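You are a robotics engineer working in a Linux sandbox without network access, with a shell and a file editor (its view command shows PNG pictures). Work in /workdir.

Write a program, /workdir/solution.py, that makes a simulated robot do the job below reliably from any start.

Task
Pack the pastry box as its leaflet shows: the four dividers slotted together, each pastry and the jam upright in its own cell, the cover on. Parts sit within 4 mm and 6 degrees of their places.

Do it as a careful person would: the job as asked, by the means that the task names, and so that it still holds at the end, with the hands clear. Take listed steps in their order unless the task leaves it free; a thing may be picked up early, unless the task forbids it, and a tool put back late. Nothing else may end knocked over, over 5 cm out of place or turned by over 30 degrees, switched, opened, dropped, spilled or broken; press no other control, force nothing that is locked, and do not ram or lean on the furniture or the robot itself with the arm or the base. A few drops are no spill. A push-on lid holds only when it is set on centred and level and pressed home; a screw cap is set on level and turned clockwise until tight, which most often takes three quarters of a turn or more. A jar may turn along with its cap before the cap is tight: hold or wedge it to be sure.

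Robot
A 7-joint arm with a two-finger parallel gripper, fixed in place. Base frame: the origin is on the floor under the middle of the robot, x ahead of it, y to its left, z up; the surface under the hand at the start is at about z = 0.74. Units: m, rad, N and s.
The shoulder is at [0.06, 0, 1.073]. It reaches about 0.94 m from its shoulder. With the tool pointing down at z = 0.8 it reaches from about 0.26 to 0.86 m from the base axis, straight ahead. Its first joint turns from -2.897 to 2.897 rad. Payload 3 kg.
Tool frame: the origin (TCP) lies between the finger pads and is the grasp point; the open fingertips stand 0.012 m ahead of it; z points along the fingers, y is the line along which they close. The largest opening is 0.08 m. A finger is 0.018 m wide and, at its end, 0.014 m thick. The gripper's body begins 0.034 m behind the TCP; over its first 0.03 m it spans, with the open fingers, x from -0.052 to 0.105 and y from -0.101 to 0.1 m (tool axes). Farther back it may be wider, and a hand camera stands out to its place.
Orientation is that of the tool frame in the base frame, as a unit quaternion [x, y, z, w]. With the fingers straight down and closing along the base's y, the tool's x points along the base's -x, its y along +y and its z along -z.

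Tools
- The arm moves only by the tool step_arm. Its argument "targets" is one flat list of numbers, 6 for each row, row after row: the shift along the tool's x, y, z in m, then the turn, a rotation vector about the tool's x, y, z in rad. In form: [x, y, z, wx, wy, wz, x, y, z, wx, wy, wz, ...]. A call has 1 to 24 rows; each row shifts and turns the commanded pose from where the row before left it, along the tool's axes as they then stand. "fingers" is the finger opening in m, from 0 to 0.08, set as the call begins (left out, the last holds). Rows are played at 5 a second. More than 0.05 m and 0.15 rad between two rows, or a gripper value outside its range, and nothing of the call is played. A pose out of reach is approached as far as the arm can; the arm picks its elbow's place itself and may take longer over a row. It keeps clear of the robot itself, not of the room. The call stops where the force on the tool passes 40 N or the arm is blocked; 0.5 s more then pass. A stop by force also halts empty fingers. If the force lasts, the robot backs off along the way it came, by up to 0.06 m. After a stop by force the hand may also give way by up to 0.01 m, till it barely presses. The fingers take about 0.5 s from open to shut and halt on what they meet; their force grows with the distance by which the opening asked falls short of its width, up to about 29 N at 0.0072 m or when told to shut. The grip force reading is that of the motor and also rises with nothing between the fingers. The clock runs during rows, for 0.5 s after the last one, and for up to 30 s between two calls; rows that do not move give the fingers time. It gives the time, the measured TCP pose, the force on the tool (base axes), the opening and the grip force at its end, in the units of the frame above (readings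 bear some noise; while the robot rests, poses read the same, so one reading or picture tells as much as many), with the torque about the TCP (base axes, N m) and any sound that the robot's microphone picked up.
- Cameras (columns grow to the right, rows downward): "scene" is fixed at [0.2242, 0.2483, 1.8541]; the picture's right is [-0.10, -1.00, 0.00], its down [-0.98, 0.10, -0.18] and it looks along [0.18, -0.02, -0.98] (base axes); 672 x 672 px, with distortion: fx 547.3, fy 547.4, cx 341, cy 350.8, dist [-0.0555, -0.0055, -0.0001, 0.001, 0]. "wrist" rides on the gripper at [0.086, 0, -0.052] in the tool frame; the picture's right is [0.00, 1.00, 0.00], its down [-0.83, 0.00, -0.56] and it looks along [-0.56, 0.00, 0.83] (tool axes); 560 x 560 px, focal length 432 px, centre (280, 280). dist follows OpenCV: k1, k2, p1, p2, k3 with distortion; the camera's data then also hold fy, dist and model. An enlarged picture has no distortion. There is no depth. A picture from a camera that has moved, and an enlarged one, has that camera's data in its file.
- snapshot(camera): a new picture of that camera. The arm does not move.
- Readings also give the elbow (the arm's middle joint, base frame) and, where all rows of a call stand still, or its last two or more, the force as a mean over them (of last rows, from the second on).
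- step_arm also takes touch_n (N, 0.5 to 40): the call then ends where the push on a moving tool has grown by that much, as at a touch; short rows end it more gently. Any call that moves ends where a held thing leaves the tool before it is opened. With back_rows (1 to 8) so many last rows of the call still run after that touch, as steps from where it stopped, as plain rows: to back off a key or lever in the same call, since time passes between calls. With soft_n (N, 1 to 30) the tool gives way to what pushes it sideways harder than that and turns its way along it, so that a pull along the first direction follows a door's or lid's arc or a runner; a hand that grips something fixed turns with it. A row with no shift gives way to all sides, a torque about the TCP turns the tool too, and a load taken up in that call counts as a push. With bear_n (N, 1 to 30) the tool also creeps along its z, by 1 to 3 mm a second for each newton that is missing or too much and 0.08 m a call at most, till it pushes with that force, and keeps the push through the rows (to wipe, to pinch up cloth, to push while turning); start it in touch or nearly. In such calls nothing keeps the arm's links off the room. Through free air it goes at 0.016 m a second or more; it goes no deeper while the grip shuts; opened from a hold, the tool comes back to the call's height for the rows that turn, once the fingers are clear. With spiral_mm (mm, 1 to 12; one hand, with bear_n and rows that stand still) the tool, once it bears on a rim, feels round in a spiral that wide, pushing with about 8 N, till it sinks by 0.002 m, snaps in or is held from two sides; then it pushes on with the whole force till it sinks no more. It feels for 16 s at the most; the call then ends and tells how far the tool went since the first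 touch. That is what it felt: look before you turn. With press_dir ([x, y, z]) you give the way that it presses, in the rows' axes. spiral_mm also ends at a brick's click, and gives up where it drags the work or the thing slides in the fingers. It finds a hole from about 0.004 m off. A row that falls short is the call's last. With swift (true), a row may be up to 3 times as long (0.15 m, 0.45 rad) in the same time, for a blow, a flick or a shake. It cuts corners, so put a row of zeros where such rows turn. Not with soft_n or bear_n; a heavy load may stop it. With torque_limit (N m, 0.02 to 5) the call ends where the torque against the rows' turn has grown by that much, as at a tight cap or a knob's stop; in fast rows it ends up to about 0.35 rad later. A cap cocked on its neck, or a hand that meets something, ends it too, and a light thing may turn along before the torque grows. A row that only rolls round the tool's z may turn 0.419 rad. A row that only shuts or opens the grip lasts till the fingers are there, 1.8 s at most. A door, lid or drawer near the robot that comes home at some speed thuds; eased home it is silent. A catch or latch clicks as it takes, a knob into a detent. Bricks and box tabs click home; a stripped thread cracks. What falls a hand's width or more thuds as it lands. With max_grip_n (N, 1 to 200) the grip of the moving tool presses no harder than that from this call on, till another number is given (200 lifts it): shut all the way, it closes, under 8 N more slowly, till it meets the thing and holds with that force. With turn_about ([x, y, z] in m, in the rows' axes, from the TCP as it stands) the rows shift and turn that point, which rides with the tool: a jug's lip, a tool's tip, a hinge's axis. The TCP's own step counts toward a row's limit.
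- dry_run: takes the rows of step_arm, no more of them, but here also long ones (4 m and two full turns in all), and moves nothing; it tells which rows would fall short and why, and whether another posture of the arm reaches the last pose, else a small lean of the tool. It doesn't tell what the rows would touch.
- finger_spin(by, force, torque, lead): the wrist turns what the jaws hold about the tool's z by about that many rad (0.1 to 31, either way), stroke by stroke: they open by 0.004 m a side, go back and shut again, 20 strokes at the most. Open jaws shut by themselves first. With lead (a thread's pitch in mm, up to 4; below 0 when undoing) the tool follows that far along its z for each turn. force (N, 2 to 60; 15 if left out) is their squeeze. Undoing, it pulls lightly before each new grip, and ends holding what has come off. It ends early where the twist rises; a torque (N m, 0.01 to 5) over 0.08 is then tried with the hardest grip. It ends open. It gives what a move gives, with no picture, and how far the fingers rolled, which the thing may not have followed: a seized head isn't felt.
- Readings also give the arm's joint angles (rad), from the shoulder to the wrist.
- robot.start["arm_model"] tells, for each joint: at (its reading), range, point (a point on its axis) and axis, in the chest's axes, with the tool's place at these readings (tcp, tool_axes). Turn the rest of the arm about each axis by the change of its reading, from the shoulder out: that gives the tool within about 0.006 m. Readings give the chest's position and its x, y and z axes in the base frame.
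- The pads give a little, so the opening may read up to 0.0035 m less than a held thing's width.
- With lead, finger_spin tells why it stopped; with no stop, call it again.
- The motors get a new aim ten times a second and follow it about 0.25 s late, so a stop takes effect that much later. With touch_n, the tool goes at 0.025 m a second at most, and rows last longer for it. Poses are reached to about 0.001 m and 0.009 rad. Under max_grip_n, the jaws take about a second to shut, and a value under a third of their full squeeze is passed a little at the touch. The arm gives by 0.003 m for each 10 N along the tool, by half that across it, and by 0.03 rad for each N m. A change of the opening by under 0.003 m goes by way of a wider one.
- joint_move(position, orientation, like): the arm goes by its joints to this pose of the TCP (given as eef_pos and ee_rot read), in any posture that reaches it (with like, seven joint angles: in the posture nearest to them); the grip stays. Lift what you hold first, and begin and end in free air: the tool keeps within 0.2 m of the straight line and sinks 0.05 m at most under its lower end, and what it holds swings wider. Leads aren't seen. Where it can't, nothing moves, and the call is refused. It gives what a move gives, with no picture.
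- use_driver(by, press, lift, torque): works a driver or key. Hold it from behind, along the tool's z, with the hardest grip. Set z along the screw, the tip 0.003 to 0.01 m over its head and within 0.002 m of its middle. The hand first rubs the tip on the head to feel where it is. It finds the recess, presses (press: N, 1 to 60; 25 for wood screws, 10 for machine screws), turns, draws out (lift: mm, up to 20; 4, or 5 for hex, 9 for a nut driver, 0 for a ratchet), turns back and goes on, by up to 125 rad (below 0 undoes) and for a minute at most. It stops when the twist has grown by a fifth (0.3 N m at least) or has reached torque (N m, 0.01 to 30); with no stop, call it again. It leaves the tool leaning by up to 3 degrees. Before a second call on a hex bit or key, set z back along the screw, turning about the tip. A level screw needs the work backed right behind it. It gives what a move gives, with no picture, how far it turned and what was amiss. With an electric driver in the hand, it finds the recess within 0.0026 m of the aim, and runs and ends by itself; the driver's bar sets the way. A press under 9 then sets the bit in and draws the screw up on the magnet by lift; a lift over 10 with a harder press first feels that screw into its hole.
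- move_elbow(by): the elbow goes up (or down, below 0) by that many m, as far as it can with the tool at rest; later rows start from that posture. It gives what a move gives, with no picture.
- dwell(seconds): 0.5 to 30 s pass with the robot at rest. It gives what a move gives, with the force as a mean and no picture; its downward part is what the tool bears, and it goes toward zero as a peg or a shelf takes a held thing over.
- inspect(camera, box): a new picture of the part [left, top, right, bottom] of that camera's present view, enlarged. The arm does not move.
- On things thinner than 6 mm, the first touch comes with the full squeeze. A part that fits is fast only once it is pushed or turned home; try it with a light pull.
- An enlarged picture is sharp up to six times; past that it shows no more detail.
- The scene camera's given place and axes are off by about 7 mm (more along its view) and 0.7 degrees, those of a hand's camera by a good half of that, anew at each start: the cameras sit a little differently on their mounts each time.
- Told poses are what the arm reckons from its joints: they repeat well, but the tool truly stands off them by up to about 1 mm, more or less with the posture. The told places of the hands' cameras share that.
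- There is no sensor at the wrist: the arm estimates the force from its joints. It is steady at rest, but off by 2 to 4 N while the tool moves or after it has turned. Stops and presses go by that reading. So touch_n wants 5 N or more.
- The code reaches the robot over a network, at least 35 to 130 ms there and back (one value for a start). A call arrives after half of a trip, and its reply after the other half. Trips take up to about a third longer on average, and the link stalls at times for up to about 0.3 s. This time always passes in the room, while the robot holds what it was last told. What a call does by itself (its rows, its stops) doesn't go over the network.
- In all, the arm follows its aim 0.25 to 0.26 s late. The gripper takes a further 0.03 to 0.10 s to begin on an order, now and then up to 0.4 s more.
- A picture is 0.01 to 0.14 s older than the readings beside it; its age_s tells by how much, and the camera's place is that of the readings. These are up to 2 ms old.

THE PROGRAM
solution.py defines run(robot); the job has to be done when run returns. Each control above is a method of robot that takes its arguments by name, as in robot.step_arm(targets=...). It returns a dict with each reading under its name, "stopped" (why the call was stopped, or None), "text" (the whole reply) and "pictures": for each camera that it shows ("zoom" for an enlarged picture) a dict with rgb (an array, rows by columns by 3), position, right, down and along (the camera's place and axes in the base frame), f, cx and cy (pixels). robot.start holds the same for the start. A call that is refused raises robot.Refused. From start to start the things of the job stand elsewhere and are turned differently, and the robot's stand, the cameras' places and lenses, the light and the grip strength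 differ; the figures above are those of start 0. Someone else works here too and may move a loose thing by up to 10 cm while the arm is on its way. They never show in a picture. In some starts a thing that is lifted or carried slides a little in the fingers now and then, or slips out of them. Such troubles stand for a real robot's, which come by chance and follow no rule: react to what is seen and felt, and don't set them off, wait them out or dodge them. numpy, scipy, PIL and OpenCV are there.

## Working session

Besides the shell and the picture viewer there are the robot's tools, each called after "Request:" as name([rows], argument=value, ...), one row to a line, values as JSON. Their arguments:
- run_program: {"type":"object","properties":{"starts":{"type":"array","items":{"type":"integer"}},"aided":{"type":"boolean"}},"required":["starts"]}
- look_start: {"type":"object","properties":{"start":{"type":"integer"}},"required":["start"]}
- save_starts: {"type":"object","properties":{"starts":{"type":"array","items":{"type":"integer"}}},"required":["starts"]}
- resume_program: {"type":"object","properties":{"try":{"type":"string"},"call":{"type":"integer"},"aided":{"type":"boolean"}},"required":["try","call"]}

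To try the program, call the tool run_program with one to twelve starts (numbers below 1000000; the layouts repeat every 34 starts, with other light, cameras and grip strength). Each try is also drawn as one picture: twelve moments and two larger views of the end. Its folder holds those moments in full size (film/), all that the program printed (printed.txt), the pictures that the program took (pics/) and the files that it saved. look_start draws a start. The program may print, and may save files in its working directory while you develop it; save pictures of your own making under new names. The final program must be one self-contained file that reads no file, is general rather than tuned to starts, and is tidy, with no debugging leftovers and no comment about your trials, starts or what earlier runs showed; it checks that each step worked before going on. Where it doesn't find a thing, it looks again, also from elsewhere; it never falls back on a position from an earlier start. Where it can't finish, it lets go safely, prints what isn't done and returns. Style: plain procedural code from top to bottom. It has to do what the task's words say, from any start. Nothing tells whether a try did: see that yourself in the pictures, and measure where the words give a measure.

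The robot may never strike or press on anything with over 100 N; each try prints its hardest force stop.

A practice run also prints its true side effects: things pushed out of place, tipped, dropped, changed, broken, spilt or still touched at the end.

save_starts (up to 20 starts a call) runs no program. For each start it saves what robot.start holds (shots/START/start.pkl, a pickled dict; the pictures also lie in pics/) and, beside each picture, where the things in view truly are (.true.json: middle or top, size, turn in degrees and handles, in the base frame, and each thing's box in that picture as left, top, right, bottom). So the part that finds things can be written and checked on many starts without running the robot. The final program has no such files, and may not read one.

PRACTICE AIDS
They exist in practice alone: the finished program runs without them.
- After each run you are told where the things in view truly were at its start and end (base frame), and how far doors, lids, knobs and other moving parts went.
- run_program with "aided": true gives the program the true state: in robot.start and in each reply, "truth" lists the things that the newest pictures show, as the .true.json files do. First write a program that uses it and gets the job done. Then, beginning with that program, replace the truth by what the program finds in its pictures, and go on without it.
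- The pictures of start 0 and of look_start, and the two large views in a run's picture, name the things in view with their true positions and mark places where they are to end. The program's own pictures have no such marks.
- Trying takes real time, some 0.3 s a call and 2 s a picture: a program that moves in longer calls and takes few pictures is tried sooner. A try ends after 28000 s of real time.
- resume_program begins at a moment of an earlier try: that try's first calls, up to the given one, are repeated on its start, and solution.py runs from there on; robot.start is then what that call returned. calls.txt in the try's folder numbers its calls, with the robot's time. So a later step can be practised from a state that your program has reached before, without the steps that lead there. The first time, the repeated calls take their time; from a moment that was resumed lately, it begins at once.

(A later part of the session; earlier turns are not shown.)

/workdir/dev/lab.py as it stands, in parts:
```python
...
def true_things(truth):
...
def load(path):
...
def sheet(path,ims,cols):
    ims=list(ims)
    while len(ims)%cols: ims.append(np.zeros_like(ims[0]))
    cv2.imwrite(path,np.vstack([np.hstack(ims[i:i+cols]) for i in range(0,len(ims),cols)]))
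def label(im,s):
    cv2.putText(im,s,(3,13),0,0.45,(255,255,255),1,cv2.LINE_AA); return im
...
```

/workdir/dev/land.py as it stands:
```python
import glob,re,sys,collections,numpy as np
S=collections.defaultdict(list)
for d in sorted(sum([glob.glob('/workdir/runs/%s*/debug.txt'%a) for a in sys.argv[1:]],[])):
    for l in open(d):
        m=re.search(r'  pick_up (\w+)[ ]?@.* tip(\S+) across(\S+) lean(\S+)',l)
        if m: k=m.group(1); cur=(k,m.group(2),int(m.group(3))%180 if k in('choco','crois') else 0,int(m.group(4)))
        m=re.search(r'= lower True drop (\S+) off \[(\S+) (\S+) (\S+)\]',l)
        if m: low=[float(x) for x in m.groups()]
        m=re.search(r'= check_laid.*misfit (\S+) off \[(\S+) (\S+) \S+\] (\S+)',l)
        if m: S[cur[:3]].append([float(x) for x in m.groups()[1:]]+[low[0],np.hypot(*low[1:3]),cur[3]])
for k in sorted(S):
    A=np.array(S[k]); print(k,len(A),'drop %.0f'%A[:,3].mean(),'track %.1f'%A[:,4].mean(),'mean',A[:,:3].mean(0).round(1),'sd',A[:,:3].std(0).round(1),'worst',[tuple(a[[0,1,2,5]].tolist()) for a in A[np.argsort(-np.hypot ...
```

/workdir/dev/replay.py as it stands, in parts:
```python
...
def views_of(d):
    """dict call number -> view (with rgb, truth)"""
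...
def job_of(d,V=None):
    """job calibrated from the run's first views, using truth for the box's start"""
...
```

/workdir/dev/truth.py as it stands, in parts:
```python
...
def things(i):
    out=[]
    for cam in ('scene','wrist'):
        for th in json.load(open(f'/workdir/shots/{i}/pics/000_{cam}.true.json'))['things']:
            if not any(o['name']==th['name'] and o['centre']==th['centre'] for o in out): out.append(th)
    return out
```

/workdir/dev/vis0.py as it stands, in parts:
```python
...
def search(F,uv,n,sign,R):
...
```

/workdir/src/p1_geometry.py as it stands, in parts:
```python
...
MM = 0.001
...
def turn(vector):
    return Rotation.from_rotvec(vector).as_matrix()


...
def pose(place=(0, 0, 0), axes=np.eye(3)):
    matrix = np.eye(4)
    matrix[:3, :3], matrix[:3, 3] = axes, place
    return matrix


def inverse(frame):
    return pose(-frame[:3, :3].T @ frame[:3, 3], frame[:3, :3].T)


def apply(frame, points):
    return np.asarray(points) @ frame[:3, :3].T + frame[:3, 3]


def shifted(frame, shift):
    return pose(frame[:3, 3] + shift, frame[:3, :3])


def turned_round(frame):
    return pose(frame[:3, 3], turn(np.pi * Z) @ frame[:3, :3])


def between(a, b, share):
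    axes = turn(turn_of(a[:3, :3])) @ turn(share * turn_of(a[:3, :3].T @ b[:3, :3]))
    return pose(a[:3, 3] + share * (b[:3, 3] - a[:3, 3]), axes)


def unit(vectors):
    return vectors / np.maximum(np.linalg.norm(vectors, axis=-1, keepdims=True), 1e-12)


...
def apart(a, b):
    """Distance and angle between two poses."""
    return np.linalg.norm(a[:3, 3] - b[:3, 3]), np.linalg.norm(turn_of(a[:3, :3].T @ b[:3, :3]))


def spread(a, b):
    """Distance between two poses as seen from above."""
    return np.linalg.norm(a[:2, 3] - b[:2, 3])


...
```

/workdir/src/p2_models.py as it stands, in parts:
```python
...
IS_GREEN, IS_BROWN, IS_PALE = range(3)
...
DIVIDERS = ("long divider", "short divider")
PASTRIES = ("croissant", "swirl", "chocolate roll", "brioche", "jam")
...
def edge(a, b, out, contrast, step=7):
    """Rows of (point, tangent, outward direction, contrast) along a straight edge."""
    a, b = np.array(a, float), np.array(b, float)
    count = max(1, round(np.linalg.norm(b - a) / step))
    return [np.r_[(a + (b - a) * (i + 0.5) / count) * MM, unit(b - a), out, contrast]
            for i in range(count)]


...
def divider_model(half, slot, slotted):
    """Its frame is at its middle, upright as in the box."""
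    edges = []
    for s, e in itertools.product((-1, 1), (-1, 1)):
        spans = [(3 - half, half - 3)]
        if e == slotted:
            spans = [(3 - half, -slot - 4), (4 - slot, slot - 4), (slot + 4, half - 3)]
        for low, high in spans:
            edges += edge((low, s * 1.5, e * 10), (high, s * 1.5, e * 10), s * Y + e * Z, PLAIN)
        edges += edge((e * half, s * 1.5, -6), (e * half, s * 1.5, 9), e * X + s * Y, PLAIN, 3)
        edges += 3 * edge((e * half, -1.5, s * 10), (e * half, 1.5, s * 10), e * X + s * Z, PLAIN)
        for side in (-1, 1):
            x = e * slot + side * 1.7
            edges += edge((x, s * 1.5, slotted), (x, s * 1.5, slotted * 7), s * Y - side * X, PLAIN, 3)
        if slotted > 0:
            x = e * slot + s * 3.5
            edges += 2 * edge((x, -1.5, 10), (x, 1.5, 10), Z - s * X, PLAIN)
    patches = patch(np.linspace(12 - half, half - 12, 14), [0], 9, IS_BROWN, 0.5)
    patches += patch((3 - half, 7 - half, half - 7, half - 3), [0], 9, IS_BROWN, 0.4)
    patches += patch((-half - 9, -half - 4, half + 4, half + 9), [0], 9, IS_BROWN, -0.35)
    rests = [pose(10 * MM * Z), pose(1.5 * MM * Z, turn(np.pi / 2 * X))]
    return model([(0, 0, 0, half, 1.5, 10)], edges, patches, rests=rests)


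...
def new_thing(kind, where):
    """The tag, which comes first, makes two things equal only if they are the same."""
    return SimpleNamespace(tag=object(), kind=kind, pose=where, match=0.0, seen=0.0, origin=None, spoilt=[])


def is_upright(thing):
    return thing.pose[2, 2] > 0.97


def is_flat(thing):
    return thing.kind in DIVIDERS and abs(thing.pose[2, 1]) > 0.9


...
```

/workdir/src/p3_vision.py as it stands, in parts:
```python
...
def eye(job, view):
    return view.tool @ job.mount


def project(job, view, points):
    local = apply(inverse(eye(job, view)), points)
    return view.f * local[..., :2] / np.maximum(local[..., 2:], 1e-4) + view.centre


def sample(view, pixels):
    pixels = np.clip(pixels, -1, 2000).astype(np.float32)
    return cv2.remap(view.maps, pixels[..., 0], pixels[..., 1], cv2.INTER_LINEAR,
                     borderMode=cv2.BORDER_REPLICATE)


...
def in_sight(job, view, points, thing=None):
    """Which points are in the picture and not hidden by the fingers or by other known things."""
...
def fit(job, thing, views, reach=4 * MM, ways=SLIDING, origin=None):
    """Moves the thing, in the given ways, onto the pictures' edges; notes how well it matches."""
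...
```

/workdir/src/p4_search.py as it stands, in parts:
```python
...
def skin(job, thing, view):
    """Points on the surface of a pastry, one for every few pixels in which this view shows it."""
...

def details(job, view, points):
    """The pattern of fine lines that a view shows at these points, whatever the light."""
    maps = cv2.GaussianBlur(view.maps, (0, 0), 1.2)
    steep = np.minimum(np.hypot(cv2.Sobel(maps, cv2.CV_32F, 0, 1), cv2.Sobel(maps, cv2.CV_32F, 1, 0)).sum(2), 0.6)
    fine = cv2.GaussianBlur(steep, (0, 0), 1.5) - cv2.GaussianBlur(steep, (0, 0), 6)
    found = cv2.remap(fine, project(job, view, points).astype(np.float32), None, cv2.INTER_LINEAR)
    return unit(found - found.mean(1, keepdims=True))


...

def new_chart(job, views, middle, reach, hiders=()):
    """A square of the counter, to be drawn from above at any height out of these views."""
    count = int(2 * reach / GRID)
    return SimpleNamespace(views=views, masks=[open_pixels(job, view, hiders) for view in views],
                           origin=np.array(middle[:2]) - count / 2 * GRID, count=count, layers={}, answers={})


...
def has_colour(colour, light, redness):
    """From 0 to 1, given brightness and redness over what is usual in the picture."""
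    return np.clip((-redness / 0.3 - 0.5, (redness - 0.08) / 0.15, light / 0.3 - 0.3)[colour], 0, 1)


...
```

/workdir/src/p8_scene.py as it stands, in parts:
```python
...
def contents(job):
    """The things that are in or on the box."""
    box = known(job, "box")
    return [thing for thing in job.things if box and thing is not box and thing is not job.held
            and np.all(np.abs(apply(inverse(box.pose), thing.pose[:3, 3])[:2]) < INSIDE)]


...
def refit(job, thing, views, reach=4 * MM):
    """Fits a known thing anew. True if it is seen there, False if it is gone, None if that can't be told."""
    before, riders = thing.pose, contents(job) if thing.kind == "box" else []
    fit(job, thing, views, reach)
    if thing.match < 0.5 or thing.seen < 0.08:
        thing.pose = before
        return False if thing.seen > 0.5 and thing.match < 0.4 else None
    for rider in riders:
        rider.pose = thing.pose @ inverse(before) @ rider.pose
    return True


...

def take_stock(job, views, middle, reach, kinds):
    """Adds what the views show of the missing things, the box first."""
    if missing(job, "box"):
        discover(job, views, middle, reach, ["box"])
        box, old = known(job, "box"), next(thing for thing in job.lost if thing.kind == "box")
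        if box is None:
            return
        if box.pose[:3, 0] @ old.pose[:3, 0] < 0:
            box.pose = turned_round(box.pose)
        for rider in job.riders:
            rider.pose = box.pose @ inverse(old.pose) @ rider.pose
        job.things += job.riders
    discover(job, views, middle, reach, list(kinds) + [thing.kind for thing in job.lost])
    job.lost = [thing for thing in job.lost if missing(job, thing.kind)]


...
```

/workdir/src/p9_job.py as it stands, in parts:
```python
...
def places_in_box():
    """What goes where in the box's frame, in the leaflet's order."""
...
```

View /workdir/view/a.png

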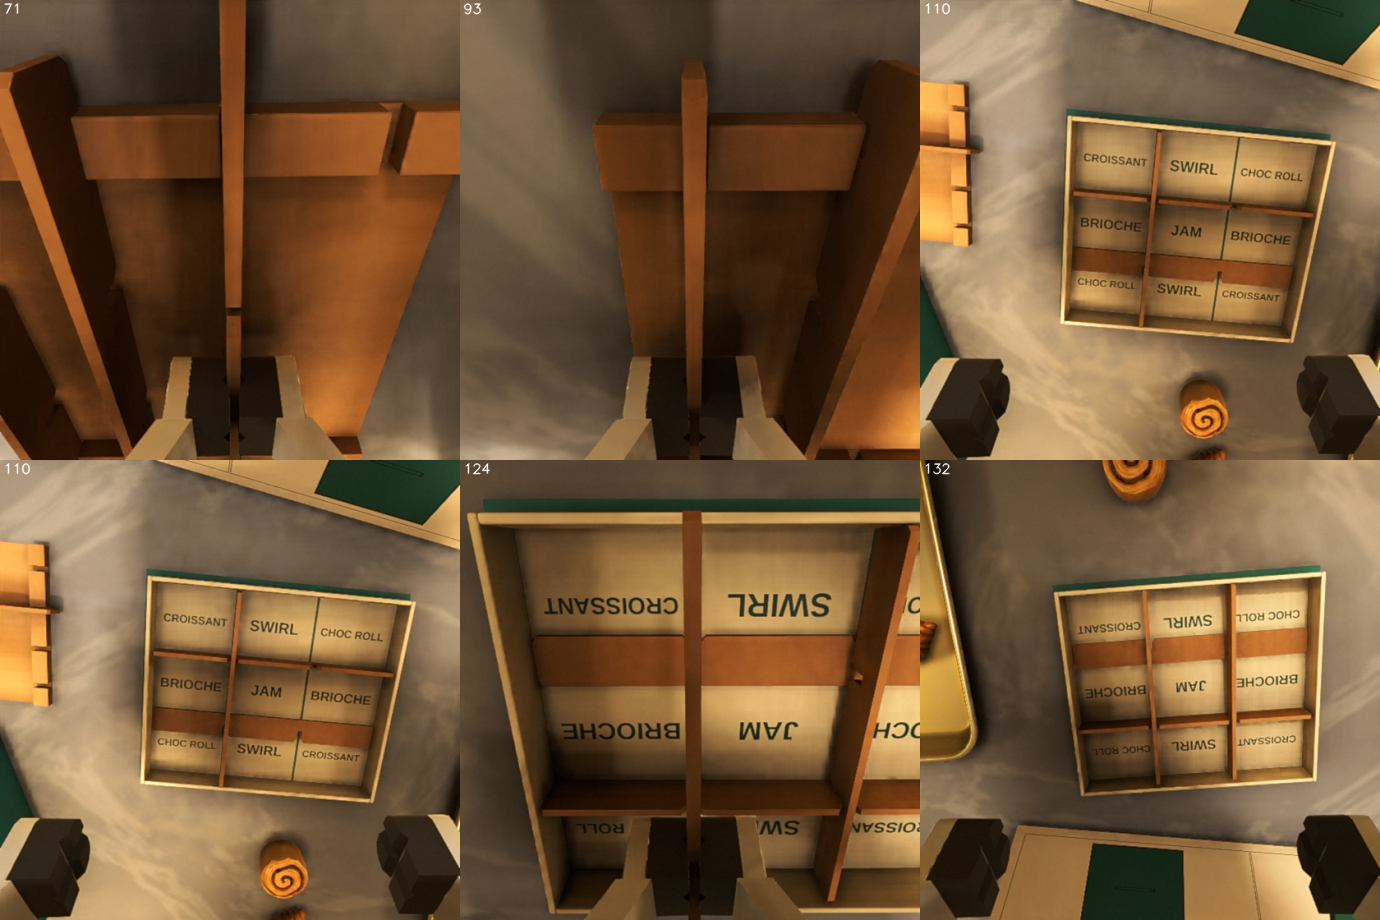

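```bash
cd /workdir && cp -r src src_ctx9 && cat > dev/t38.py <<'EOF'
# divider along-length errors: pre-grasp (overlook + in-plane), then in hand (gripped + hover views)
exec(open('/workdir/dev/lab.py').read())
import re
cache='/tmp/t38.pkl'
if not os.path.exists(cache):
    cases=[]
    for d in sorted(sum([glob.glob('/workdir/runs/%s*/calls.pkl'%a) for a in sys.argv[1:]],[])):
        d=os.path.dirname(d); V=views_of(d); job,V,T=job_of(d,V); job.table=job.box.pose[2,3]
        off=(job.table-.74)*Z+(job.box.pose[:3,3]-[u for u in T if u.kind=='box'][0].pose[:3,3])*(1,1,0)
        lines=open(d+'/debug.txt').read().split('\n'); kind=None; c=None
        for l in lines:
            m=re.search(r'pick_up (long|short|\w+)',l)
            if m and '= pick' not in l: kind=m.group(1)+' divider'; c=dict(run=d[-11:],kind=kind,job=job,off=off,over=int(l.split()[0]))
            if kind not in DIVIDERS: continue
            n=int(l.split()[0])
            if 'refit approach' in l and kind[:4] in l: c['pre']=n
            if '= pick_up True' in l: c['grip']=max(k for k in V if k<=n)
            if 'check_box' in l and 'hover' not in c and 'grip' in c:
                c['hover']=n
                for k in ('over','pre','grip','hover'):
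                    v=V[max(q for q in V if q<=c[k])]; v=SimpleNamespace(**vars(v)); v.maps=v.maps.astype(np.float16); v.rgb=cv2.imencode('.jpg',v.rgb)[1]; c[k]=v
                cases.append(dict(c))
    pickle.dump(cases,open(cache,'wb'))
cases=pickle.load(open(cache,'rb'))
def truth_of(c,v,drop):
    T2=true_things(v.truth); C=[t for t in T2 if t.kind==c['kind'] and not is_flat(t)]
    if not C: return None,None
    t=min(C,key=lambda t:np.linalg.norm(t.pose[:3,3]-(v.tool[:3,3]-drop*Z)))
    return shifted(t.pose,c['off']),[u for u in T2 if u is not t and u.kind!='leaflet']
def f32(v): v=SimpleNamespace(**vars(v)); v.maps=v.maps.astype(np.float32); return v
if __name__=='__main__':
  res={}
  for c in cases:
    job,kind=c['job'],c['kind']; over,pre,grip,hover=(f32(c[k]) for k in ('over','pre','grip','hover'))
    P,job.things=truth_of(c,pre,.07)
    if P is None: continue
    sg=np.sign(P[:3,0]@pre.tool[:3,0]); e=[]
    for s in (-1.5,0,1.5):
        g=new_thing(kind,P@pose(s*MM*X)); fit(job,g,[over],4*MM); fit(job,g,[pre],6*MM); fit(job,g,[over,pre],2*MM)
        e.append((g.pose[:3,3]-P[:3,3])@P[:3,0]*sg/MM)
    res.setdefault((kind,'pre'),[]).append(e)
  for k,A in sorted(res.items()):
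    A=np.array(A); print(k,len(A),'mean %.2f sd %.2f'%(A[:,:3].mean(),A[:,:3].std()),'bad',[a.round(1).tolist() for a in A if np.abs(a[:3]).max()>1.5])
EOF
python dev/t38.py 020 021; python - <<'EOF'
import sys; sys.path.insert(0,'dev'); from ed import *
sub('src/p2_models.py',"edges += 3 * edge((e * half, -1.5, s * 10)","edges += (5 - 2 * s) * edge((e * half, -1.5, s * 10)")
EOF
python dev/t38.py
```

```text
('long divider', 'pre') 38 mean 0.23 sd 0.85 bad [[1.5, 1.5, 1.5], [1.6, 1.7, 1.7]]
('short divider', 'pre') 38 mean 0.68 sd 0.57 bad [[1.6, 1.7, 1.5]]
('long divider', 'pre') 38 mean 0.20 sd 0.83 bad [[1.5, 1.5, 1.5], [1.6, 1.7, 1.7]]
('short divider', 'pre') 38 mean 0.22 sd 0.54 bad []
```

```bash
cd /workdir && python dev/land.py 020 021 | cut -c1-220; grep -h "refit take_hold" runs/02[01]_*/debug.txt | awk '{print $6}' | cut -c1-5 | sort | uniq -c; for k in swirl choco crois brioc jam; do echo $k; grep -h "refit take_hold" runs/021_*/debug.txt | grep "$k" | sed 's/.*take_hold//' | sed 's/@\[[^]]*\]//' | head -14; done
```

```text
('brioc', '27', 0) 37 drop 0 track 0.5 mean [-0.3  0.1  0. ] sd [0.8 0.4 0. ] worst [(-2.1, 0.5, 0.0, 0.0), (-1.9, -0.2, 0.0, 0.0), (-1.8, 0.4, 0.0, 0.0)]
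('choco', '11', 90) 10 drop 13 track 0.5 mean [-0.3 -0.  -0.1] sd [0.7 0.5 1.5] worst [(-1.3, -0.6, -0.6, 0.0), (1.3, -0.2, 1.8, 0.0), (-0.7, 0.8, -1.1, 0.0)]
('choco', '13', 0) 9 drop 11 track 0.4 mean [-0.4  1.5  0.5] sd [0.7 1.2 0.8] worst [(-2.1, 3.2, 1.6, 0.0), (-0.7, 3.3, 2.0, 0.0), (-0.1, 3.0, -0.6, 0.0)]
('choco', '17', 0) 4 drop 12 track 0.3 mean [-0.3 -0.8  0. ] sd [0.4 0.9 0.4] worst [(-0.8, -2.2, -0.1, 24.0), (0.2, -1.0, -0.6, 0.0), (-0.3, -0.0, 0.1, 0.0)]
('choco', '17', 90) 7 drop 6 track 0.5 mean [ 0.5  0.3 -2.1] sd [1.  0.8 0.5] worst [(2.2, -0.4, -1.6, 0.0), (1.5, -0.7, -2.7, 0.0), (0.7, 1.5, -2.6, 0.0)]
('choco', '20', 0) 4 drop 4 track 0.5 mean [ 0.3 -1.2  0.1] sd [3.2 1.9 0.6] worst [(-4.7, -0.2, 0.5, 0.0), (3.5, -2.9, 0.6, 0.0), (2.6, -3.1, 0.2, 0.0)]
('cover', '55', 0) 14 drop 0 track 0.5 mean [ 0.1  0.3 -0.1] sd [0.6 0.5 0.2] worst [(0.5, 1.4, -0.3, 0.0), (-1.3, 0.3, -0.3, 0.0), (0.7, 0.8, -0.2, 0.0)]
('crois', '14', 90) 23 drop 10 track 0.4 mean [0.5 0.1 0.6] sd [1.2 0.8 1.7] worst [(3.5, -2.4, -3.0, 0.0), (2.2, -1.1, -1.1, 0.0), (-1.9, 0.8, -0.8, 0.0)]
('crois', '16', 90) 11 drop 8 track 0.4 mean [ 0.6  0.  -0.1] sd [1.2 0.6 1.1] worst [(3.9, -1.2, -2.1, 0.0), (1.5, -0.2, 0.3, 0.0), (1.1, -0.2, -0.3, 0.0)]
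('jam', '22', 0) 17 drop 0 track 0.4 mean [0.1 0.4 0. ] sd [0.4 1.1 0. ] worst [(0.0, 4.1, 0.0, 0.0), (0.2, 1.5, -0.0, 0.0), (-0.8, 0.9, -0.0, 0.0)]
('jam', '32', 0) 2 drop 0 track 0.6 mean [-0.1 -1.2  0. ] sd [0.3 1.  0. ] worst [(0.2, -2.2, -0.0, 0.0), (-0.4, -0.3, 0.0, 0.0)]
('long', '-1', 0) 29 drop 0 track 0.5 mean [-0.   0.1  0. ] sd [0.7 0.8 0.1] worst [(0.6, -3.4, -0.0, 7.0), (-2.1, -0.1, 0.1, 0.0), (-0.7, 1.7, 0.1, 0.0)]
('long', '-5', 0) 12 drop 0 track 0.4 mean [0.2 0.  0. ] sd [0.7 0.4 0.2] worst [(1.5, -0.1, 0.1, 0.0), (-1.2, -0.3, -0.1, 3.0), (0.8, -0.6, 0.1, 0.0)]
('short', '-1', 0) 11 drop 0 track 0.5 mean [ 0.3  0.3 -0.1] sd [0.9 0.9 0.3] worst [(0.9, 2.9, -0.1, 0.0), (1.3, 0.5, -0.4, 21.0), (1.3, -0.4, 0.3, 14.0)]
('short', '-5', 0) 30 drop 0 track 0.7 mean [-0.5  0.1 -0. ] sd [1.2 0.7 0.3] worst [(1.2, 2.9, -0.3, 0.0), (-2.0, 0.2, 0.2, 0.0), (-1.9, -0.4, -0.1, 0.0)]
('swirl', '18', 0) 23 drop 5 track 0.4 mean [ 0.4 -0.7  0. ] sd [1.1 1.6 0. ] worst [(4.1, 0.4, 0.0, 0.0), (0.1, -3.9, 0.0, 0.0), (-0.2, -3.6, 0.0, 0.0)]
('swirl', '21', 0) 11 drop 1 track 0.3 mean [-0.1  0.2  0. ] sd [0.4 1.3 0. ] worst [(-0.6, -2.7, 0.0, 0.0), (0.3, 1.8, -0.0, 0.0), (0.5, 1.5, -0.0, 0.0)]
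('swirl', '22', 0) 6 drop 0 track 0.7 mean [ 0.1 -1.7  0. ] sd [0.6 1.7 0. ] worst [(0.2, -3.3, -0.0, 0.0), (-0.6, -3.1, 0.0, 0.0), (0.9, -2.5, -0.0, 0.0)]
     37 brioc
     63 choco
     62 crois
     20 jam@[
     40 swirl
swirl
 True swirl m0.80 s0.81 err[-1 0 -0] moved 1.1 0.0
 True swirl m0.82 s0.79 err[-1 -1 -0] moved 0.4 0.0
 True swirl m0.74 s0.82 err[-0 -1 -1] moved 0.6 0.0
 True swirl m0.70 s0.79 err[-1 0 -1] moved 0.8 0.0
 True swirl m0.77 s0.82 err[0 -0 -0] moved 0.4 0.0
 True swirl m0.78 s0.80 err[-1 -1 -0] moved 0.8 0.0
 True swirl m0.81 s0.81 err[1 0 0] moved 0.7 0.0
 True swirl m0.69 s0.65 err[-2 2 0] moved 2.6 0.0
 True swirl m0.76 s0.58 err[2 2 0] moved 2.7 0.0
 True swirl m0.75 s0.86 err[-1 -0 1] moved 1.2 0.0
 True swirl m0.70 s0.81 err[-0 1 1] moved 0.9 0.0
 True swirl m0.74 s0.79 err[-1 0 -0] moved 0.9 0.0
 True swirl m0.85 s0.82 err[1 -0 -0] moved 0.6 0.0
 True swirl m0.74 s0.80 err[1 -1 -0] moved 0.7 0.0
choco
 True choco m0.73 s0.70 err[0 0 -1] -1deg moved 0.6 0.4
 True choco m0.73 s0.71 err[-2 -0 -1] -1deg tilt1 moved 0.9 0.5
 True choco m0.78 s0.56 err[-0 -1 -1] -1deg moved 0.5 0.4
 True choco m0.84 s0.81 err[-0 -2 -1] -2deg moved 1.0 0.2
 True choco m0.76 s0.79 err[-0 -1 0] 0deg moved 1.0 0.2
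 True choco m0.76 s0.89 err[-0 -1 -0] 0deg tilt1 moved 0.4 0.9
 True choco m0.78 s0.88 err[-1 0 -0] -1deg tilt1 moved 0.8 0.3
 True choco m0.66 s0.89 err[0 -0 -0] 0deg moved 0.1 0.3
 True choco m0.85 s0.83 err[1 -1 0] -2deg moved 0.8 0.3
 True choco m0.80 s0.84 err[-0 1 0] -2deg tilt1 moved 2.1 3.6
 True choco m0.84 s0.83 err[0 -1 0] -1deg moved 0.7 0.3
 True choco m0.83 s0.74 err[-0 -1 -1] -2deg moved 0.7 0.4
 True choco m0.78 s0.52 err[1 0 -1] -2deg moved 0.8 0.5
 True choco m0.80 s0.66 err[-0 -1 -0] -2deg moved 1.7 0.8
crois
 True crois m0.75 s0.83 err[-1 1 0] 2deg moved 0.7 1.4
 True crois m0.75 s0.84 err[0 -1 -0] -1deg moved 0.5 0.4
 True crois m0.70 s0.86 err[-1 -0 0] 0deg tilt1 moved 0.5 1.0
 True crois m0.72 s0.84 err[-1 -1 -1] 2deg moved 0.5 1.6
 True crois m0.69 s0.84 err[-1 -1 -1] 1deg moved 1.4 0.6
 True crois m0.71 s0.85 err[-1 -1 -1] 1deg moved 0.7 1.9
 True crois m0.77 s0.78 err[-1 -1 -0] -1deg tilt1 moved 5.5 6.3
 True crois m0.75 s0.84 err[-0 -1 0] 1deg moved 0.6 2.3
 True crois m0.65 s0.66 err[-7 -6 -0] 0deg moved 4.5 15.5
 True crois m0.71 s0.83 err[0 -0 0] -1deg tilt1 moved 0.9 0.9
 True crois m0.74 s0.83 err[1 -1 0] 2deg moved 0.7 2.6
 True crois m0.70 s0.88 err[0 0 0] 1deg moved 0.3 2.4
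 True crois m0.78 s0.84 err[1 -0 1] -1deg tilt1 moved 0.7 1.4
 True crois m0.77 s0.88 err[0 -0 1] 0deg moved 0.6 0.8
brioc
 True brioc m0.73 s0.72 err[-0 -0 -0] moved 0.3 0.0
 True brioc m0.83 s0.70 err[1 1 -1] tilt1 moved 0.8 0.0
 True brioc m0.70 s0.70 err[-0 -1 -1] moved 0.6 0.0
 True brioc m0.71 s0.67 err[-1 0 -1] tilt1 moved 0.1 0.0
 True brioc m0.65 s0.69 err[0 -1 -0] moved 0.4 0.0
 True brioc m0.70 s0.74 err[-0 -0 -0] moved 0.1 0.0
 True brioc m0.72 s0.73 err[1 -1 -0] tilt1 moved 1.3 0.0
 True brioc m0.65 s0.73 err[0 0 -0] tilt1 moved 0.6 0.0
 True brioc m0.61 s0.72 err[0 -1 0] tilt1 moved 0.2 0.0
 True brioc m0.70 s0.71 err[0 0 0] moved 0.4 0.0
 True brioc m0.77 s0.72 err[0 -0 -1] tilt1 moved 0.8 0.0
 True brioc m0.74 s0.33 err[-1 -0 -1] tilt1 moved 0.3 0.0
 True brioc m0.62 s0.73 err[-0 -1 -1] moved 0.7 0.0
 True brioc m0.71 s0.73 err[0 -0 -1] tilt1 moved 0.6 0.0
jam
 True jam m0.76 s0.29 err[-1 0 -0] moved 1.2 0.0
 True jam m0.84 s0.66 err[0 -1 -1] moved 0.6 0.0
 True jam m0.90 s0.56 err[-1 1 -0] moved 0.7 0.0
 True jam m0.80 s0.61 err[0 -1 0] moved 0.3 0.0
 True jam m0.79 s0.54 err[-0 -1 1] moved 0.6 0.0
 True jam m0.69 s0.71 err[-0 -0 0] moved 0.5 0.0
 True jam m0.71 s0.45 err[0 1 -0] moved 0.4 0.0
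 True jam m0.77 s0.71 err[0 1 -0] moved 0.1 0.0
 True jam m0.69 s0.71 err[1 1 1] moved 0.8 0.0
 True jam m0.62 s0.71 err[-2 1 -1] moved 1.4 0.0
 True jam m0.77 s0.65 err[-1 1 0] moved 0.5 0.0
 True jam m0.78 s0.71 err[0 -0 0] moved 0.6 0.0
```

```bash
cd /workdir && cat > dev/t39.py <<'EOF'
# pastry position errors along tool x/y from overlook, approach, joint and gripped views
exec(open('/workdir/dev/lab.py').read())
import re
K={'crois':'croissant','swirl':'swirl','choco':'chocolate roll','brioc':'brioche','jam':'jam'}
res={}
for d in sorted(sum([glob.glob('/workdir/runs/%s*/calls.pkl'%a) for a in sys.argv[1:]],[])):
    d=os.path.dirname(d); V=views_of(d); job,V,T=job_of(d,V); job.table=job.box.pose[2,3]
    off=(job.table-.74)*Z+(job.box.pose[:3,3]-[u for u in T if u.kind=='box'][0].pose[:3,3])*(1,1,0)
    c=None
    for l in open(d+'/debug.txt').read().split('\n'):
        m=re.search(r'  pick_up (\w+).*across(\d+) lean(\d+)',l)
        if m: c=dict(kind=K[m.group(1)],over=int(l.split()[0]),across=int(m.group(2))%180) if m.group(1) in K and 'PARK' not in l and int(m.group(3))<13 else None
        if not c: continue
        n=int(l.split()[0])
        if 'refit approach' in l and c['kind'][:3] in l: c['pre']=n
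        if 'refit take_hold' in l:
            over,pre,grip=(V[max(q for q in V if q<=k)] for k in (c['over'],c['pre'],n)); kind=c['kind']
            def tr(v):
                T2=true_things(v.truth); C=[t for t in T2 if t.kind==kind]
                if not C: return None,None
                t=min(C,key=lambda t:spread(t.pose,grip.tool)); return shifted(t.pose,off),[u for u in T2 if u is not t and u.kind!='leaflet']
            P,job.things=tr(pre); G,_=tr(grip); O,_=tr(over)
            if P is None or G is None or O is None or spread(O,P)>.002: c=None; continue
            e=[]
            def E(pz): return list((pz[:3,3]-G[:3,3])@grip.tool[:3,:2]/MM)
            g=new_thing(kind,P); fit(job,g,[over],4*MM); e+=E(g.pose)
            fit(job,g,[pre],6*MM); e+=E(g.pose)
            fit(job,g,[over,pre],2*MM); e+=E(g.pose); J=g.pose
            fit(job,g,[grip],6*MM); e+=E(g.pose)
            e+=[(grip.tool[:3,3]-G[:3,3])@grip.tool[:3,1]/MM]
            res.setdefault((kind,c['across'] if kind[0]=='c' else 0),[]).append(e); c=None
print('            over x,y | pre x,y | joint x,y | grip x,y | tcp y')
for k,A in sorted(res.items()):
    A=np.array(A); print(k,len(A)); print('  mean',A.mean(0).round(1)); print('  sd  ',A.std(0).round(1)); print('  max ',np.abs(A).max(0).round(1))
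EOF
python dev/t39.py 020 021
```

```text
            over x,y | pre x,y | joint x,y | grip x,y | tcp y
('brioche', 0) 36
  mean [-0.2 -0.   0.3  0.1 -0.1  0.   0.4  0.   0.1]
  sd   [0.5 0.6 0.5 0.7 0.5 0.6 0.8 0.6 0.6]
  max  [1.8 1.9 1.7 1.6 1.5 1.7 2.8 1.4 1.4]
('chocolate roll', 0) 17
  mean [-0.3  0.2 -0.7  0.3 -0.6  0.3 -0.3 -0.1  0.1]
  sd   [0.5 0.9 1.  0.8 0.9 0.8 0.8 0.9 0.9]
  max  [1.3 1.6 4.1 1.9 3.6 1.8 1.8 1.9 1.8]
('chocolate roll', 90) 20
  mean [ 0.2  0.1  0.2  0.1  0.2  0.1 -0.   0.1  0.2]
  sd   [0.5 0.7 0.6 0.6 0.5 0.6 0.8 0.6 0.5]
  max  [1.  1.6 1.4 1.6 1.1 1.6 1.6 1.4 1.2]
('croissant', 90) 43
  mean [-0.2  0.  -0.3  0.2 -0.3  0.1 -0.2  0.3  0.2]
  sd   [0.6 0.8 0.6 0.7 0.5 0.7 0.8 0.5 0.5]
  max  [1.5 1.5 1.5 1.8 1.2 1.5 2.2 1.9 1.9]
('jam', 0) 19
  mean [ 0.1 -0.1  0.2 -0.   0.2 -0.1  0.3 -0.   0. ]
  sd   [0.6 0.8 0.5 0.8 0.5 0.8 0.7 0.6 0.6]
  max  [1.5 1.6 1.1 1.9 1.1 1.7 1.6 1.4 1.6]
('swirl', 0) 38
  mean [-0.4  0.3  0.   0.2 -0.1  0.2  0.8  0.1  0.1]
  sd   [0.7 0.7 0.7 0.5 0.6 0.5 1.1 0.6 0.6]
  max  [1.9 3.  2.7 1.2 1.8 1.4 3.3 1.8 1.6]
```

```bash
cd /workdir && cat > dev/t40.py <<'EOF'
import glob,re,sys,collections,numpy as np
S=collections.defaultdict(list)
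for d in sorted(sum([glob.glob('/workdir/runs/%s*/debug.txt'%a) for a in sys.argv[1:]],[])):
    for l in open(d):
        m=re.search(r'refit (\w+) True (crois|swirl|choco|brioc|jam)@.* m(\S+) s(\S+) err\[(\S+) (\S+) (\S+)\]',l)
        if m: S[m.group(1)].append((float(m.group(3)),float(m.group(4)),np.hypot(float(m.group(5)),float(m.group(6)))))
for k,A in S.items():
    A=np.array(A); print(k,len(A))
    for lo,hi in ((0,.2),(.2,.3),(.3,.4),(.4,.5),(.5,.6),(.6,.75),(.75,1.1)):
        B=A[(A[:,1]>=lo)&(A[:,1]<hi)]
        if len(B): print('   seen',lo,hi,len(B),'rms %.1f'%np.sqrt((B[:,2]**2).mean()),'n>2.5:',[(b[0],round(b[2],1)) for b in B.tolist() if b[2]>2.5][:8])
EOF
python dev/t40.py 020 021 | cut -c1-170
```

```text
approach 236
   seen 0.6 0.75 5 rms 2.4 n>2.5: [(0.72, 3.0), (0.8, 2.8), (0.81, 2.8)]
   seen 0.75 1.1 231 rms 2.3 n>2.5: [(0.66, 3.2), (0.77, 5.4), (0.78, 5.4), (0.8, 29.8), (0.71, 2.8)]
take_hold 220
   seen 0.2 0.3 4 rms 2.8 n>2.5: [(0.85, 4.2), (0.8, 3.2)]
   seen 0.3 0.4 5 rms 1.3 n>2.5: []
   seen 0.4 0.5 2 rms 1.0 n>2.5: []
   seen 0.5 0.6 13 rms 1.7 n>2.5: [(0.79, 3.0), (0.76, 2.8)]
   seen 0.6 0.75 64 rms 1.9 n>2.5: [(0.68, 5.0), (0.51, 5.0), (0.65, 9.2), (0.69, 2.8), (0.7, 3.2), (0.69, 2.8)]
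   seen 0.75 1.1 132 rms 3.1 n>2.5: [(0.62, 10.0), (0.76, 30.8), (0.87, 3.2), (0.6, 3.0)]
check_laid 210
   seen 0.75 1.1 210 rms 1.7 n>2.5: [(0.51, 5.8), (0.63, 4.1), (0.76, 6.4), (0.8, 4.2), (0.72, 4.0), (0.57, 7.0), (0.59, 6.3), (0.73, 3.6)]
check_contents 266
   seen 0 0.2 5 rms 3.9 n>2.5: [(0.68, 5.0), (0.74, 3.2), (0.6, 4.5), (0.8, 3.6), (0.67, 3.2)]
   seen 0.2 0.3 2 rms 1.6 n>2.5: []
   seen 0.3 0.4 2 rms 5.2 n>2.5: [(0.83, 7.1)]
   seen 0.4 0.5 4 rms 1.9 n>2.5: [(0.8, 3.2)]
   seen 0.5 0.6 2 rms 5.1 n>2.5: [(0.8, 7.1)]
   seen 0.6 0.75 3 rms 3.2 n>2.5: [(0.87, 4.5), (0.82, 2.8)]
   seen 0.75 1.1 248 rms 1.7 n>2.5: [(0.74, 2.8), (0.7, 3.2), (0.69, 2.8), (0.77, 2.8), (0.78, 5.0), (0.78, 5.7), (0.76, 3.6), (0.77, 2.8)]
refresh 13
   seen 0 0.2 2 rms 2.3 n>2.5: [(0.81, 3.0)]
   seen 0.3 0.4 1 rms 201.3 n>2.5: [(0.6, 201.3)]
   seen 0.75 1.1 10 rms 2.0 n>2.5: [(0.88, 3.2), (0.73, 3.6)]
```

```bash
cd /workdir && python - <<'EOF'
import sys; sys.path.insert(0,'dev'); from ed import *
between('src/p4_search.py','def details(','def new_chart(','''def fine_lines(view):
    """The pattern of fine lines that a view shows, whatever the light."""
    maps = cv2.GaussianBlur(view.maps, (0, 0), 1.2)
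    steep = np.minimum(np.hypot(cv2.Sobel(maps, cv2.CV_32F, 0, 1), cv2.Sobel(maps, cv2.CV_32F, 1, 0)).sum(2), 0.6)
    return cv2.GaussianBlur(steep, (0, 0), 1.5) - cv2.GaussianBlur(steep, (0, 0), 6)


def slide_between(job, first, second):
    """How the held pastry has shifted and turned in the plane of the pads from one view to another."""
    def pattern(lines, slide):
        pixels = project(job, first, apply(first.tool @ slide, local)[None]).astype(np.float32)
        found = cv2.remap(lines, pixels, None, cv2.INTER_LINEAR)[0]
        return unit(found - found.mean())

    points = skin(job, new_thing(job.held.kind, first.tool @ job.hold), first)
    local = apply(inverse(first.tool), points)
    local = local[in_sight(job, first, points, job.held) & in_sight(job, second, apply(second.tool, local), job.held)]
    if len(local) < 150:
        return np.eye(4)
    before, lines, best = pattern(fine_lines(first), np.eye(4)), fine_lines(second), np.zeros(3)
    for size, ticks in ((1.3, (4, 4, 9)), (0.5, (2, 2, 2)), (0.2, (2, 2, 2))):
        steps = best + size * np.array(list(itertools.product(*(range(-k, k + 1) for k in ticks))))
        slides = [pose((x * MM, 0, (z + 10) * MM), turn(0.05 * a * Y)) @ pose(-10 * MM * Z) for x, z, a in steps]
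        alike = np.array([pattern(lines, slide) @ before for slide in slides])
        index = np.argmax(alike - 0.004 * np.linalg.norm(steps, axis=1))
        best = steps[index]
    return slides[index] if alike[index] > pattern(lines, np.eye(4)) @ before + 0.12 else np.eye(4)


''')
sub('src/p8_scene.py','''    if thing.match < 0.5 or thing.seen < 0.08:
''','''    if thing.match < 0.5 or thing.seen < (0.55 if thing.kind in PASTRIES else 0.08):
''','''def take_stock(''','''def brown_share(job, thing, views):
    """How much of a divider's upper face, were it lying there, looks brown."""
    spots = apply(thing.pose, [(x * MM, 1.5 * MM, z * MM) for x in range(-84, 85, 8) for z in (-4, 0, 4, 7)])
    brown = [has_colour(IS_BROWN, 0, sample(view, project(job, view, spots[None]))[0, :, 1] - job.neutral - 0.1)
             [in_sight(job, view, spots)] for view in views]
    return np.sum(np.concatenate(brown)) / (len(np.concatenate(brown)) + 5)


def check_standing(job, views):
    """Sees whether a long divider in the box has fallen over to one side or the other."""
    for thing in contents(job):
        if thing.kind == "long divider" and is_upright(thing) and views:
            fallen = [new_thing(thing.kind, frame @ pose(np.array([0, -11.5, -8.5]) * MM, turn(np.pi / 2 * X)))
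                      for frame in (thing.pose, turned_round(thing.pose))]
            for guess in fallen:
                if brown_share(job, guess, views) > 0.55:
                    thing.pose = guess.pose


def take_stock(''')
EOF
cat > dev/t41.py <<'EOF'
exec(open('/workdir/dev/lab.py').read())
import re
rows=[]
for d in sorted(sum([glob.glob('/workdir/runs/%s*/calls.pkl'%a) for a in sys.argv[1:]],[])):
    d=os.path.dirname(d); V=views_of(d); job,V,T=job_of(d,V); job.table=job.box.pose[2,3]; kind=None; P=places_in_box(); k=0
    for l in open(d+'/debug.txt').read().split('\n'):
        m=re.search(r' fill (\d+)',l)
        if m: k=int(m.group(1))
        if k>3: break
        hov='refit check_box' in l; lay='= check_laid' in l and 'misfit' in l
        if not(hov or lay): continue
        v=V[max(q for q in V if q<=int(l.split()[0]))]; B=[t for t in true_things(v.truth) if t.kind=='box']
        if not B: continue
        box=fit(job,new_thing('box',shifted(B[0].pose,(job.table-.74)*Z)),[v],3*MM)
        job.things=[box]+[new_thing(p.kind,box.pose@p.pose) for p in P[:k+lay]]
        if hov: job.things+=[min([t for t in true_things(v.truth) if t.kind in DIVIDERS],key=lambda t:apart(t.pose,v.tool)[0])]
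        flat=any(u['name']=='long divider' and 45<u['tilt']<135 and np.hypot(*(np.array(u['centre'][:2])-box.pose[:2,3]))<.08 for u in v.truth)
        s=[brown_share(job,new_thing(t.kind,f@pose(np.array([0,-11.5,-8.5])*MM,turn(np.pi/2*X))),[v]) for t in job.things[1:min(k+lay,2)+1] for f in (t.pose,turned_round(t.pose))]
        if s: rows.append((flat,max(s),d[-11:],v.n,'hov' if hov else 'lay'))
        job.things=[]
print('flat',[(round(r[1],2),)+r[2:] for r in rows if r[0]])
R=sorted([r for r in rows if not r[0]],key=lambda r:-r[1]); print('standing',len(R),[(round(r[1],2),)+r[2:] for r in R[:8]])
EOF
python dev/t41.py 020 021
```

```text
flat [(np.float32(0.94), '020_start23', 162, 'hov'), (np.float32(0.93), '020_start23', 170, 'lay'), (np.float32(0.93), '020_start23', 184, 'hov'), (np.float32(0.94), '020_start23', 194, 'lay'), (np.float32(0.48), '/021_start0', 110, 'lay'), (np.float32(0.51), '/021_start0', 124, 'hov'), (np.float32(0.47), '/021_start0', 132, 'lay'), (np.float32(0.92), '021_start16', 114, 'lay'), (np.float32(0.87), '021_start16', 130, 'hov'), (np.float32(0.92), '021_start16', 138, 'lay')]
standing 128 [(np.float32(0.42), '021_start10', 178, 'hov'), (np.float32(0.42), '021_start10', 221, 'hov'), (np.float32(0.31), '/020_start7', 100, 'hov'), (np.float32(0.29), '021_start16', 106, 'hov'), (np.float32(0.28), '021_start12', 99, 'hov'), (np.float32(0.28), '/020_start7', 124, 'hov'), (np.float32(0.28), '021_start23', 145, 'hov'), (np.float32(0.27), '020_start23', 143, 'hov')]
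```

```bash
cd /workdir && cat > dev/t42.py <<'EOF'
exec(open('/workdir/dev/lab.py').read())
ims=[]
for d,n,k in (('021_start0',110,3),('021_start0',124,3),('021_start10',178,2),('021_start16',114,3),('020_start23',162,2),('020_start7',100,2)):
    V=views_of(d); job,V,T=job_of(d,V); job.table=job.box.pose[2,3]; P=places_in_box(); v=V[n]
    B=[t for t in true_things(v.truth) if t.kind=='box']
    box=fit(job,new_thing('box',shifted(B[0].pose,(job.table-.74)*Z)),[v],3*MM)
    job.things=[box]+[new_thing(p.kind,box.pose@p.pose) for p in P[:k]]
    im=v.rgb[:,:,::-1].copy(); print(d,n,'neutral %.2f'%job.neutral)
    for t in job.things[1:3]:
        for f in (t.pose,turned_round(t.pose)):
            g=f@pose(np.array([0,-11.5,-8.5])*MM,turn(np.pi/2*X))
            spots=apply(g,[(x*MM,1.5*MM,z*MM) for x in range(-84,85,8) for z in (-4,0,4,7)]); ok=in_sight(job,v,spots)
            px=project(job,v,spots[None]); s=sample(v,px)[0][ok]
            if ok.any(): print('   n',ok.sum(),'red',np.percentile(s[:,1],[10,50,90]).round(2),'yel',np.percentile(s[:,2],[50]).round(2),'light',np.percentile(s[:,0],[50]).round(2))
            for p in px[0][ok]: cv2.circle(im,tuple(np.int32(p)),1,(255,255,0),-1)
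    ims.append(label(cv2.resize(im,(460,460)),d+' %d'%n))
sheet('/workdir/view/a.png',ims,3)
EOF
python dev/t42.py; grep -n "TRUE long" runs/020_start23/debug.txt; cut -c1-140 runs/020_start23/debug.txt | sed -n '/ fill 1 long/,/ fill 3 short/p' | head -40
```

```text
021_start0 110 neutral 0.18
   n 88 red [0.28 0.31 0.32] yel [0.47] light [4.56]
   n 88 red [0.23 0.25 0.3 ] yel [0.48] light [5.12]
   n 88 red [0.28 0.46 0.61] yel [0.62] light [4.72]
   n 88 red [0.28 0.31 0.33] yel [0.54] light [4.86]
021_start0 124 neutral 0.18
   n 72 red [0.24 0.29 0.36] yel [0.48] light [4.45]
   n 11 red [0.22 0.29 0.3 ] yel [0.47] light [4.56]
   n 66 red [0.24 0.51 0.6 ] yel [0.72] light [4.77]
   n 51 red [0.19 0.26 0.32] yel [0.49] light [5.16]
021_start10 178 neutral 0.14
   n 79 red [0.21 0.28 0.3 ] yel [0.51] light [4.43]
   n 69 red [0.24 0.29 0.32] yel [0.52] light [4.31]
   n 38 red [0.21 0.42 0.53] yel [0.66] light [4.14]
021_start16 114 neutral 0.19
   n 88 red [0.29 0.33 0.35] yel [0.53] light [4.55]
   n 88 red [0.24 0.26 0.29] yel [0.54] light [5.15]
   n 66 red [0.56 0.6  0.63] yel [0.84] light [4.48]
   n 88 red [0.31 0.34 0.35] yel [0.61] light [4.9]
020_start23 162 neutral 0.14
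   n 54 red [0.51 0.56 0.59] yel [0.78] light [4.45]
   n 68 red [0.22 0.24 0.26] yel [0.56] light [5.04]
   n 77 red [0.5  0.55 0.58] yel [0.78] light [4.52]
020_start7 100 neutral 0.19
   n 57 red [0.36 0.39 0.61] yel [0.59] light [4.56]
   n 72 red [0.36 0.38 0.4 ] yel [0.58] light [4.79]
   n 81 red [0.3  0.36 0.4 ] yel [0.57] light [4.85]
49: 85  174     TRUE long divider now [0.314, 0.597, 0.747] 135.0 55 nearest old 5 mm
81:147  264   TRUE long divider now [0.403, 0.345, 0.744] 33.0 90 nearest old 14 mm
88:160  280   TRUE long divider now [0.387, 0.369, 0.744] -146.0 90 nearest old 12 mm
165:277  494     TRUE long divider now [0.391, 0.373, 0.744] -146.0 90 nearest old 6 mm
167:277  494     TRUE long divider now [0.407, 0.349, 0.744] 33.0 90 nearest old 6 mm
173:280  496     TRUE long divider now [0.386, 0.368, 0.771] -147.0 90 nearest old 20 mm
174:280  496     TRUE long divider now [0.402, 0.344, 0.771] 32.0 90 nearest old 12 mm
179:281  499   TRUE long divider now [0.577, 0.495, 0.771] -141.0 90 nearest old 224 mm
181:281  499   TRUE long divider now [0.595, 0.472, 0.771] 38.0 90 nearest old 29 mm
190:286  505   TRUE long divider now [0.583, 0.501, 0.744] -141.0 90 nearest old 28 mm
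192:286  505   TRUE long divider now [0.6, 0.478, 0.744] 38.0 90 nearest old 28 mm
212:304  536   TRUE long divider now [0.4, 0.359, 0.773] -151.0 90 nearest old 15 mm
214:304  536   TRUE long divider now [0.414, 0.333, 0.773] 28.0 90 nearest old 5 mm
221:306  539   TRUE long divider now [0.388, 0.351, 0.744] -150.0 90 nearest old 16 mm
223:306  539   TRUE long divider now [0.402, 0.326, 0.744] 29.0 90 nearest old 15 mm
498:675 1308     TRUE long divider now [0.384, 0.348, 0.744] -149.0 90 nearest old 5 mm
509:678 1310     TRUE long divider now [0.399, 0.33, 0.744] 28.0 90 nearest old 5 mm
 67  141 fill 1 long divider ---------- real 173s
 67  141   = side_step True 
 70  147   = side_step True 
 70  147   pick_up long @[272 621 741] m0.88 s0.93 err[1 -2 -1] -1deg tilt93 u-42 tip-5 across90 lean3 spin1.1 r0.67 cost2.6 gap31 TUMBLED90
 72  150     refit approach True long @[271 622 741] m0.89 s0.68 err[-0 -1 -1] -0deg tilt93 moved 0.8 0.1
 72  150     refit approach True long @[271 622 741] m0.86 s0.93 err[0 -1 -1] -0deg tilt93 moved 0.3 0.0
 72  150     refit approach True cover@[170 501 739] m0.73 s0.49 err[-1 -1 -1] -0deg moved 0.1 0.1
 80  162   = pick_up True gap 19.4 (12s)
 83  170     hold  long @[314 597 795] m0.50 s0.57 err[-1 -1 -2] 1deg tilt98 gap 19.4 
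 85  174     TRUE long divider now [0.314, 0.597, 0.747] 135.0 55 nearest old 5 mm
 94  188     STOP stopped in row 3: the force on the tool changed by as much as was aske [0.3158 0.5969 0.7571] [-2.9 -0.1 0.1] 0.0025
100  194   = stand_up True gap 2.5 long @[316 597 804] m0.50 s0.57 err[-1 0 -1] 0deg (31s)
102  199   hold SLID long @[379 379 805] m0.77 s0.37 err[-2 -2 0] 0deg gap 2.5 CHANGED 0.7 0.3
102  199   refit check_box True box@[394 357 739] m0.95 s0.34 err[-1 -1 -1] 0deg moved 0.2 0.0
104  203   STOP stopped in row 4: the force on the tool changed by as much as was aske [0.3785 0.3790 0.7592] [0.7 -3.7 -0.2] 0.0025
105  204   = lower True drop 0.0 off [0.1 0.3 0.6] F [-0.2 -4.2 1.5] (6s)
110  212     refit check_laid True box@[395 357 739] m0.93 s0.77 err[-0 -1 -1] 0deg moved 0.9 0.0
110  212     refit check_laid True long @[381 379 752] m0.81 s0.77 err[-0 -2 -1] -0deg moved 1.0 0.2
110  212   = check_laid long @[381 379 752] m0.81 s0.77 err[-0 -2 -1] -0deg misfit 0.32 off [-1.2 -0.3 0.0] -0.1 
110  212 fill 2 short divider ---------- real 238s
113  218   pick_up short@[372 652 751] m0.82 s0.85 err[1 -2 -1] -0deg u0 tip-5 across90 lean0 spin1.2 r0.72 cost0.0 gap14 
115  222     refit approach True short@[372 652 751] m0.78 s0.92 err[1 -2 -1] -0deg moved 0.3 0.1
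115  222     refit approach True short@[372 652 751] m0.86 s0.92 err[1 -2 -1] -0deg moved 0.1 0.0
122  232   = pick_up True gap 2.5 (8s)
124  235   hold SLID short@[423 372 806] m0.82 s0.36 err[2 -4 2] 0deg gap 2.5 CHANGED 3.3 0.9
124  235   refit check_box True box@[394 357 739] m0.93 s0.27 err[-1 -1 -1] 0deg moved 0.5 0.0
126  237   hold  short@[421 375 804] m0.47 s0.36 err[2 -4 1] 0deg tilt179 gap 2.5 
126  237   refit check_box True box@[394 357 739] m0.85 s0.23 err[-1 -1 -1] 0deg moved 0.2 0.0
128  240   STOP stopped in row 2: the force on the tool changed by as much as was aske [0.4190 0.3779 0.7821] [-1.0 0.7 1.8] 0.0025
130  243   STOP stopped in row 1: the force on the tool changed by as much as was aske [0.4179 0.3785 0.7767] [-2.3 -0.8 0.2] 0.0025
132  245   STOP stopped in row 1: the force on the tool changed by as much as was aske [0.4193 0.3773 0.7745] [-0.5 -0.8 1.3] 0.0025
134  248   STOP stopped in row 1: the force on the tool changed by as much as was aske [0.4168 0.3771 0.7746] [0.0 0.8 -0.9] 0.0025
136  250   STOP stopped in row 1: the force on the tool changed by as much as was aske [0.4186 0.3782 0.7751] [0.1 0.6 -1.2] 0.0025
138  252   STOP stopped in row 1: the force on the tool changed by as much as was aske [0.4178 0.3796 0.7747] [1.4 -2.9 2.9] 0.0025
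140  255   STOP stopped in row 1: the force on the tool changed by as much as was aske [0.4193 0.3762 0.7741] [-0.8 -0.5 1.5] 0.0025
141  256   = lower False drop 0.0 off [0.6 -1.9 55.3] F [1.7 1.0 0.7] (16s)
143  258   hold SLID short@[418 378 800] m0.84 s0.36 err[0 -1 -3] -0deg tilt173 gap 2.5 CHANGED 5.2 1.1
143  258   refit check_box True box@[393 357 739] m0.87 s0.24 err[-2 -1 -1] -0deg moved 0.8 0.1
145  260   hold  short@[419 375 803] m0.84 s0.36 err[-0 -2 -3] -0deg tilt174 gap 2.5 
145  260   refit check_box True box@[393 357 739] m0.91 s0.38 err[-2 -1 -1] -0deg moved 0.4 0.0
```

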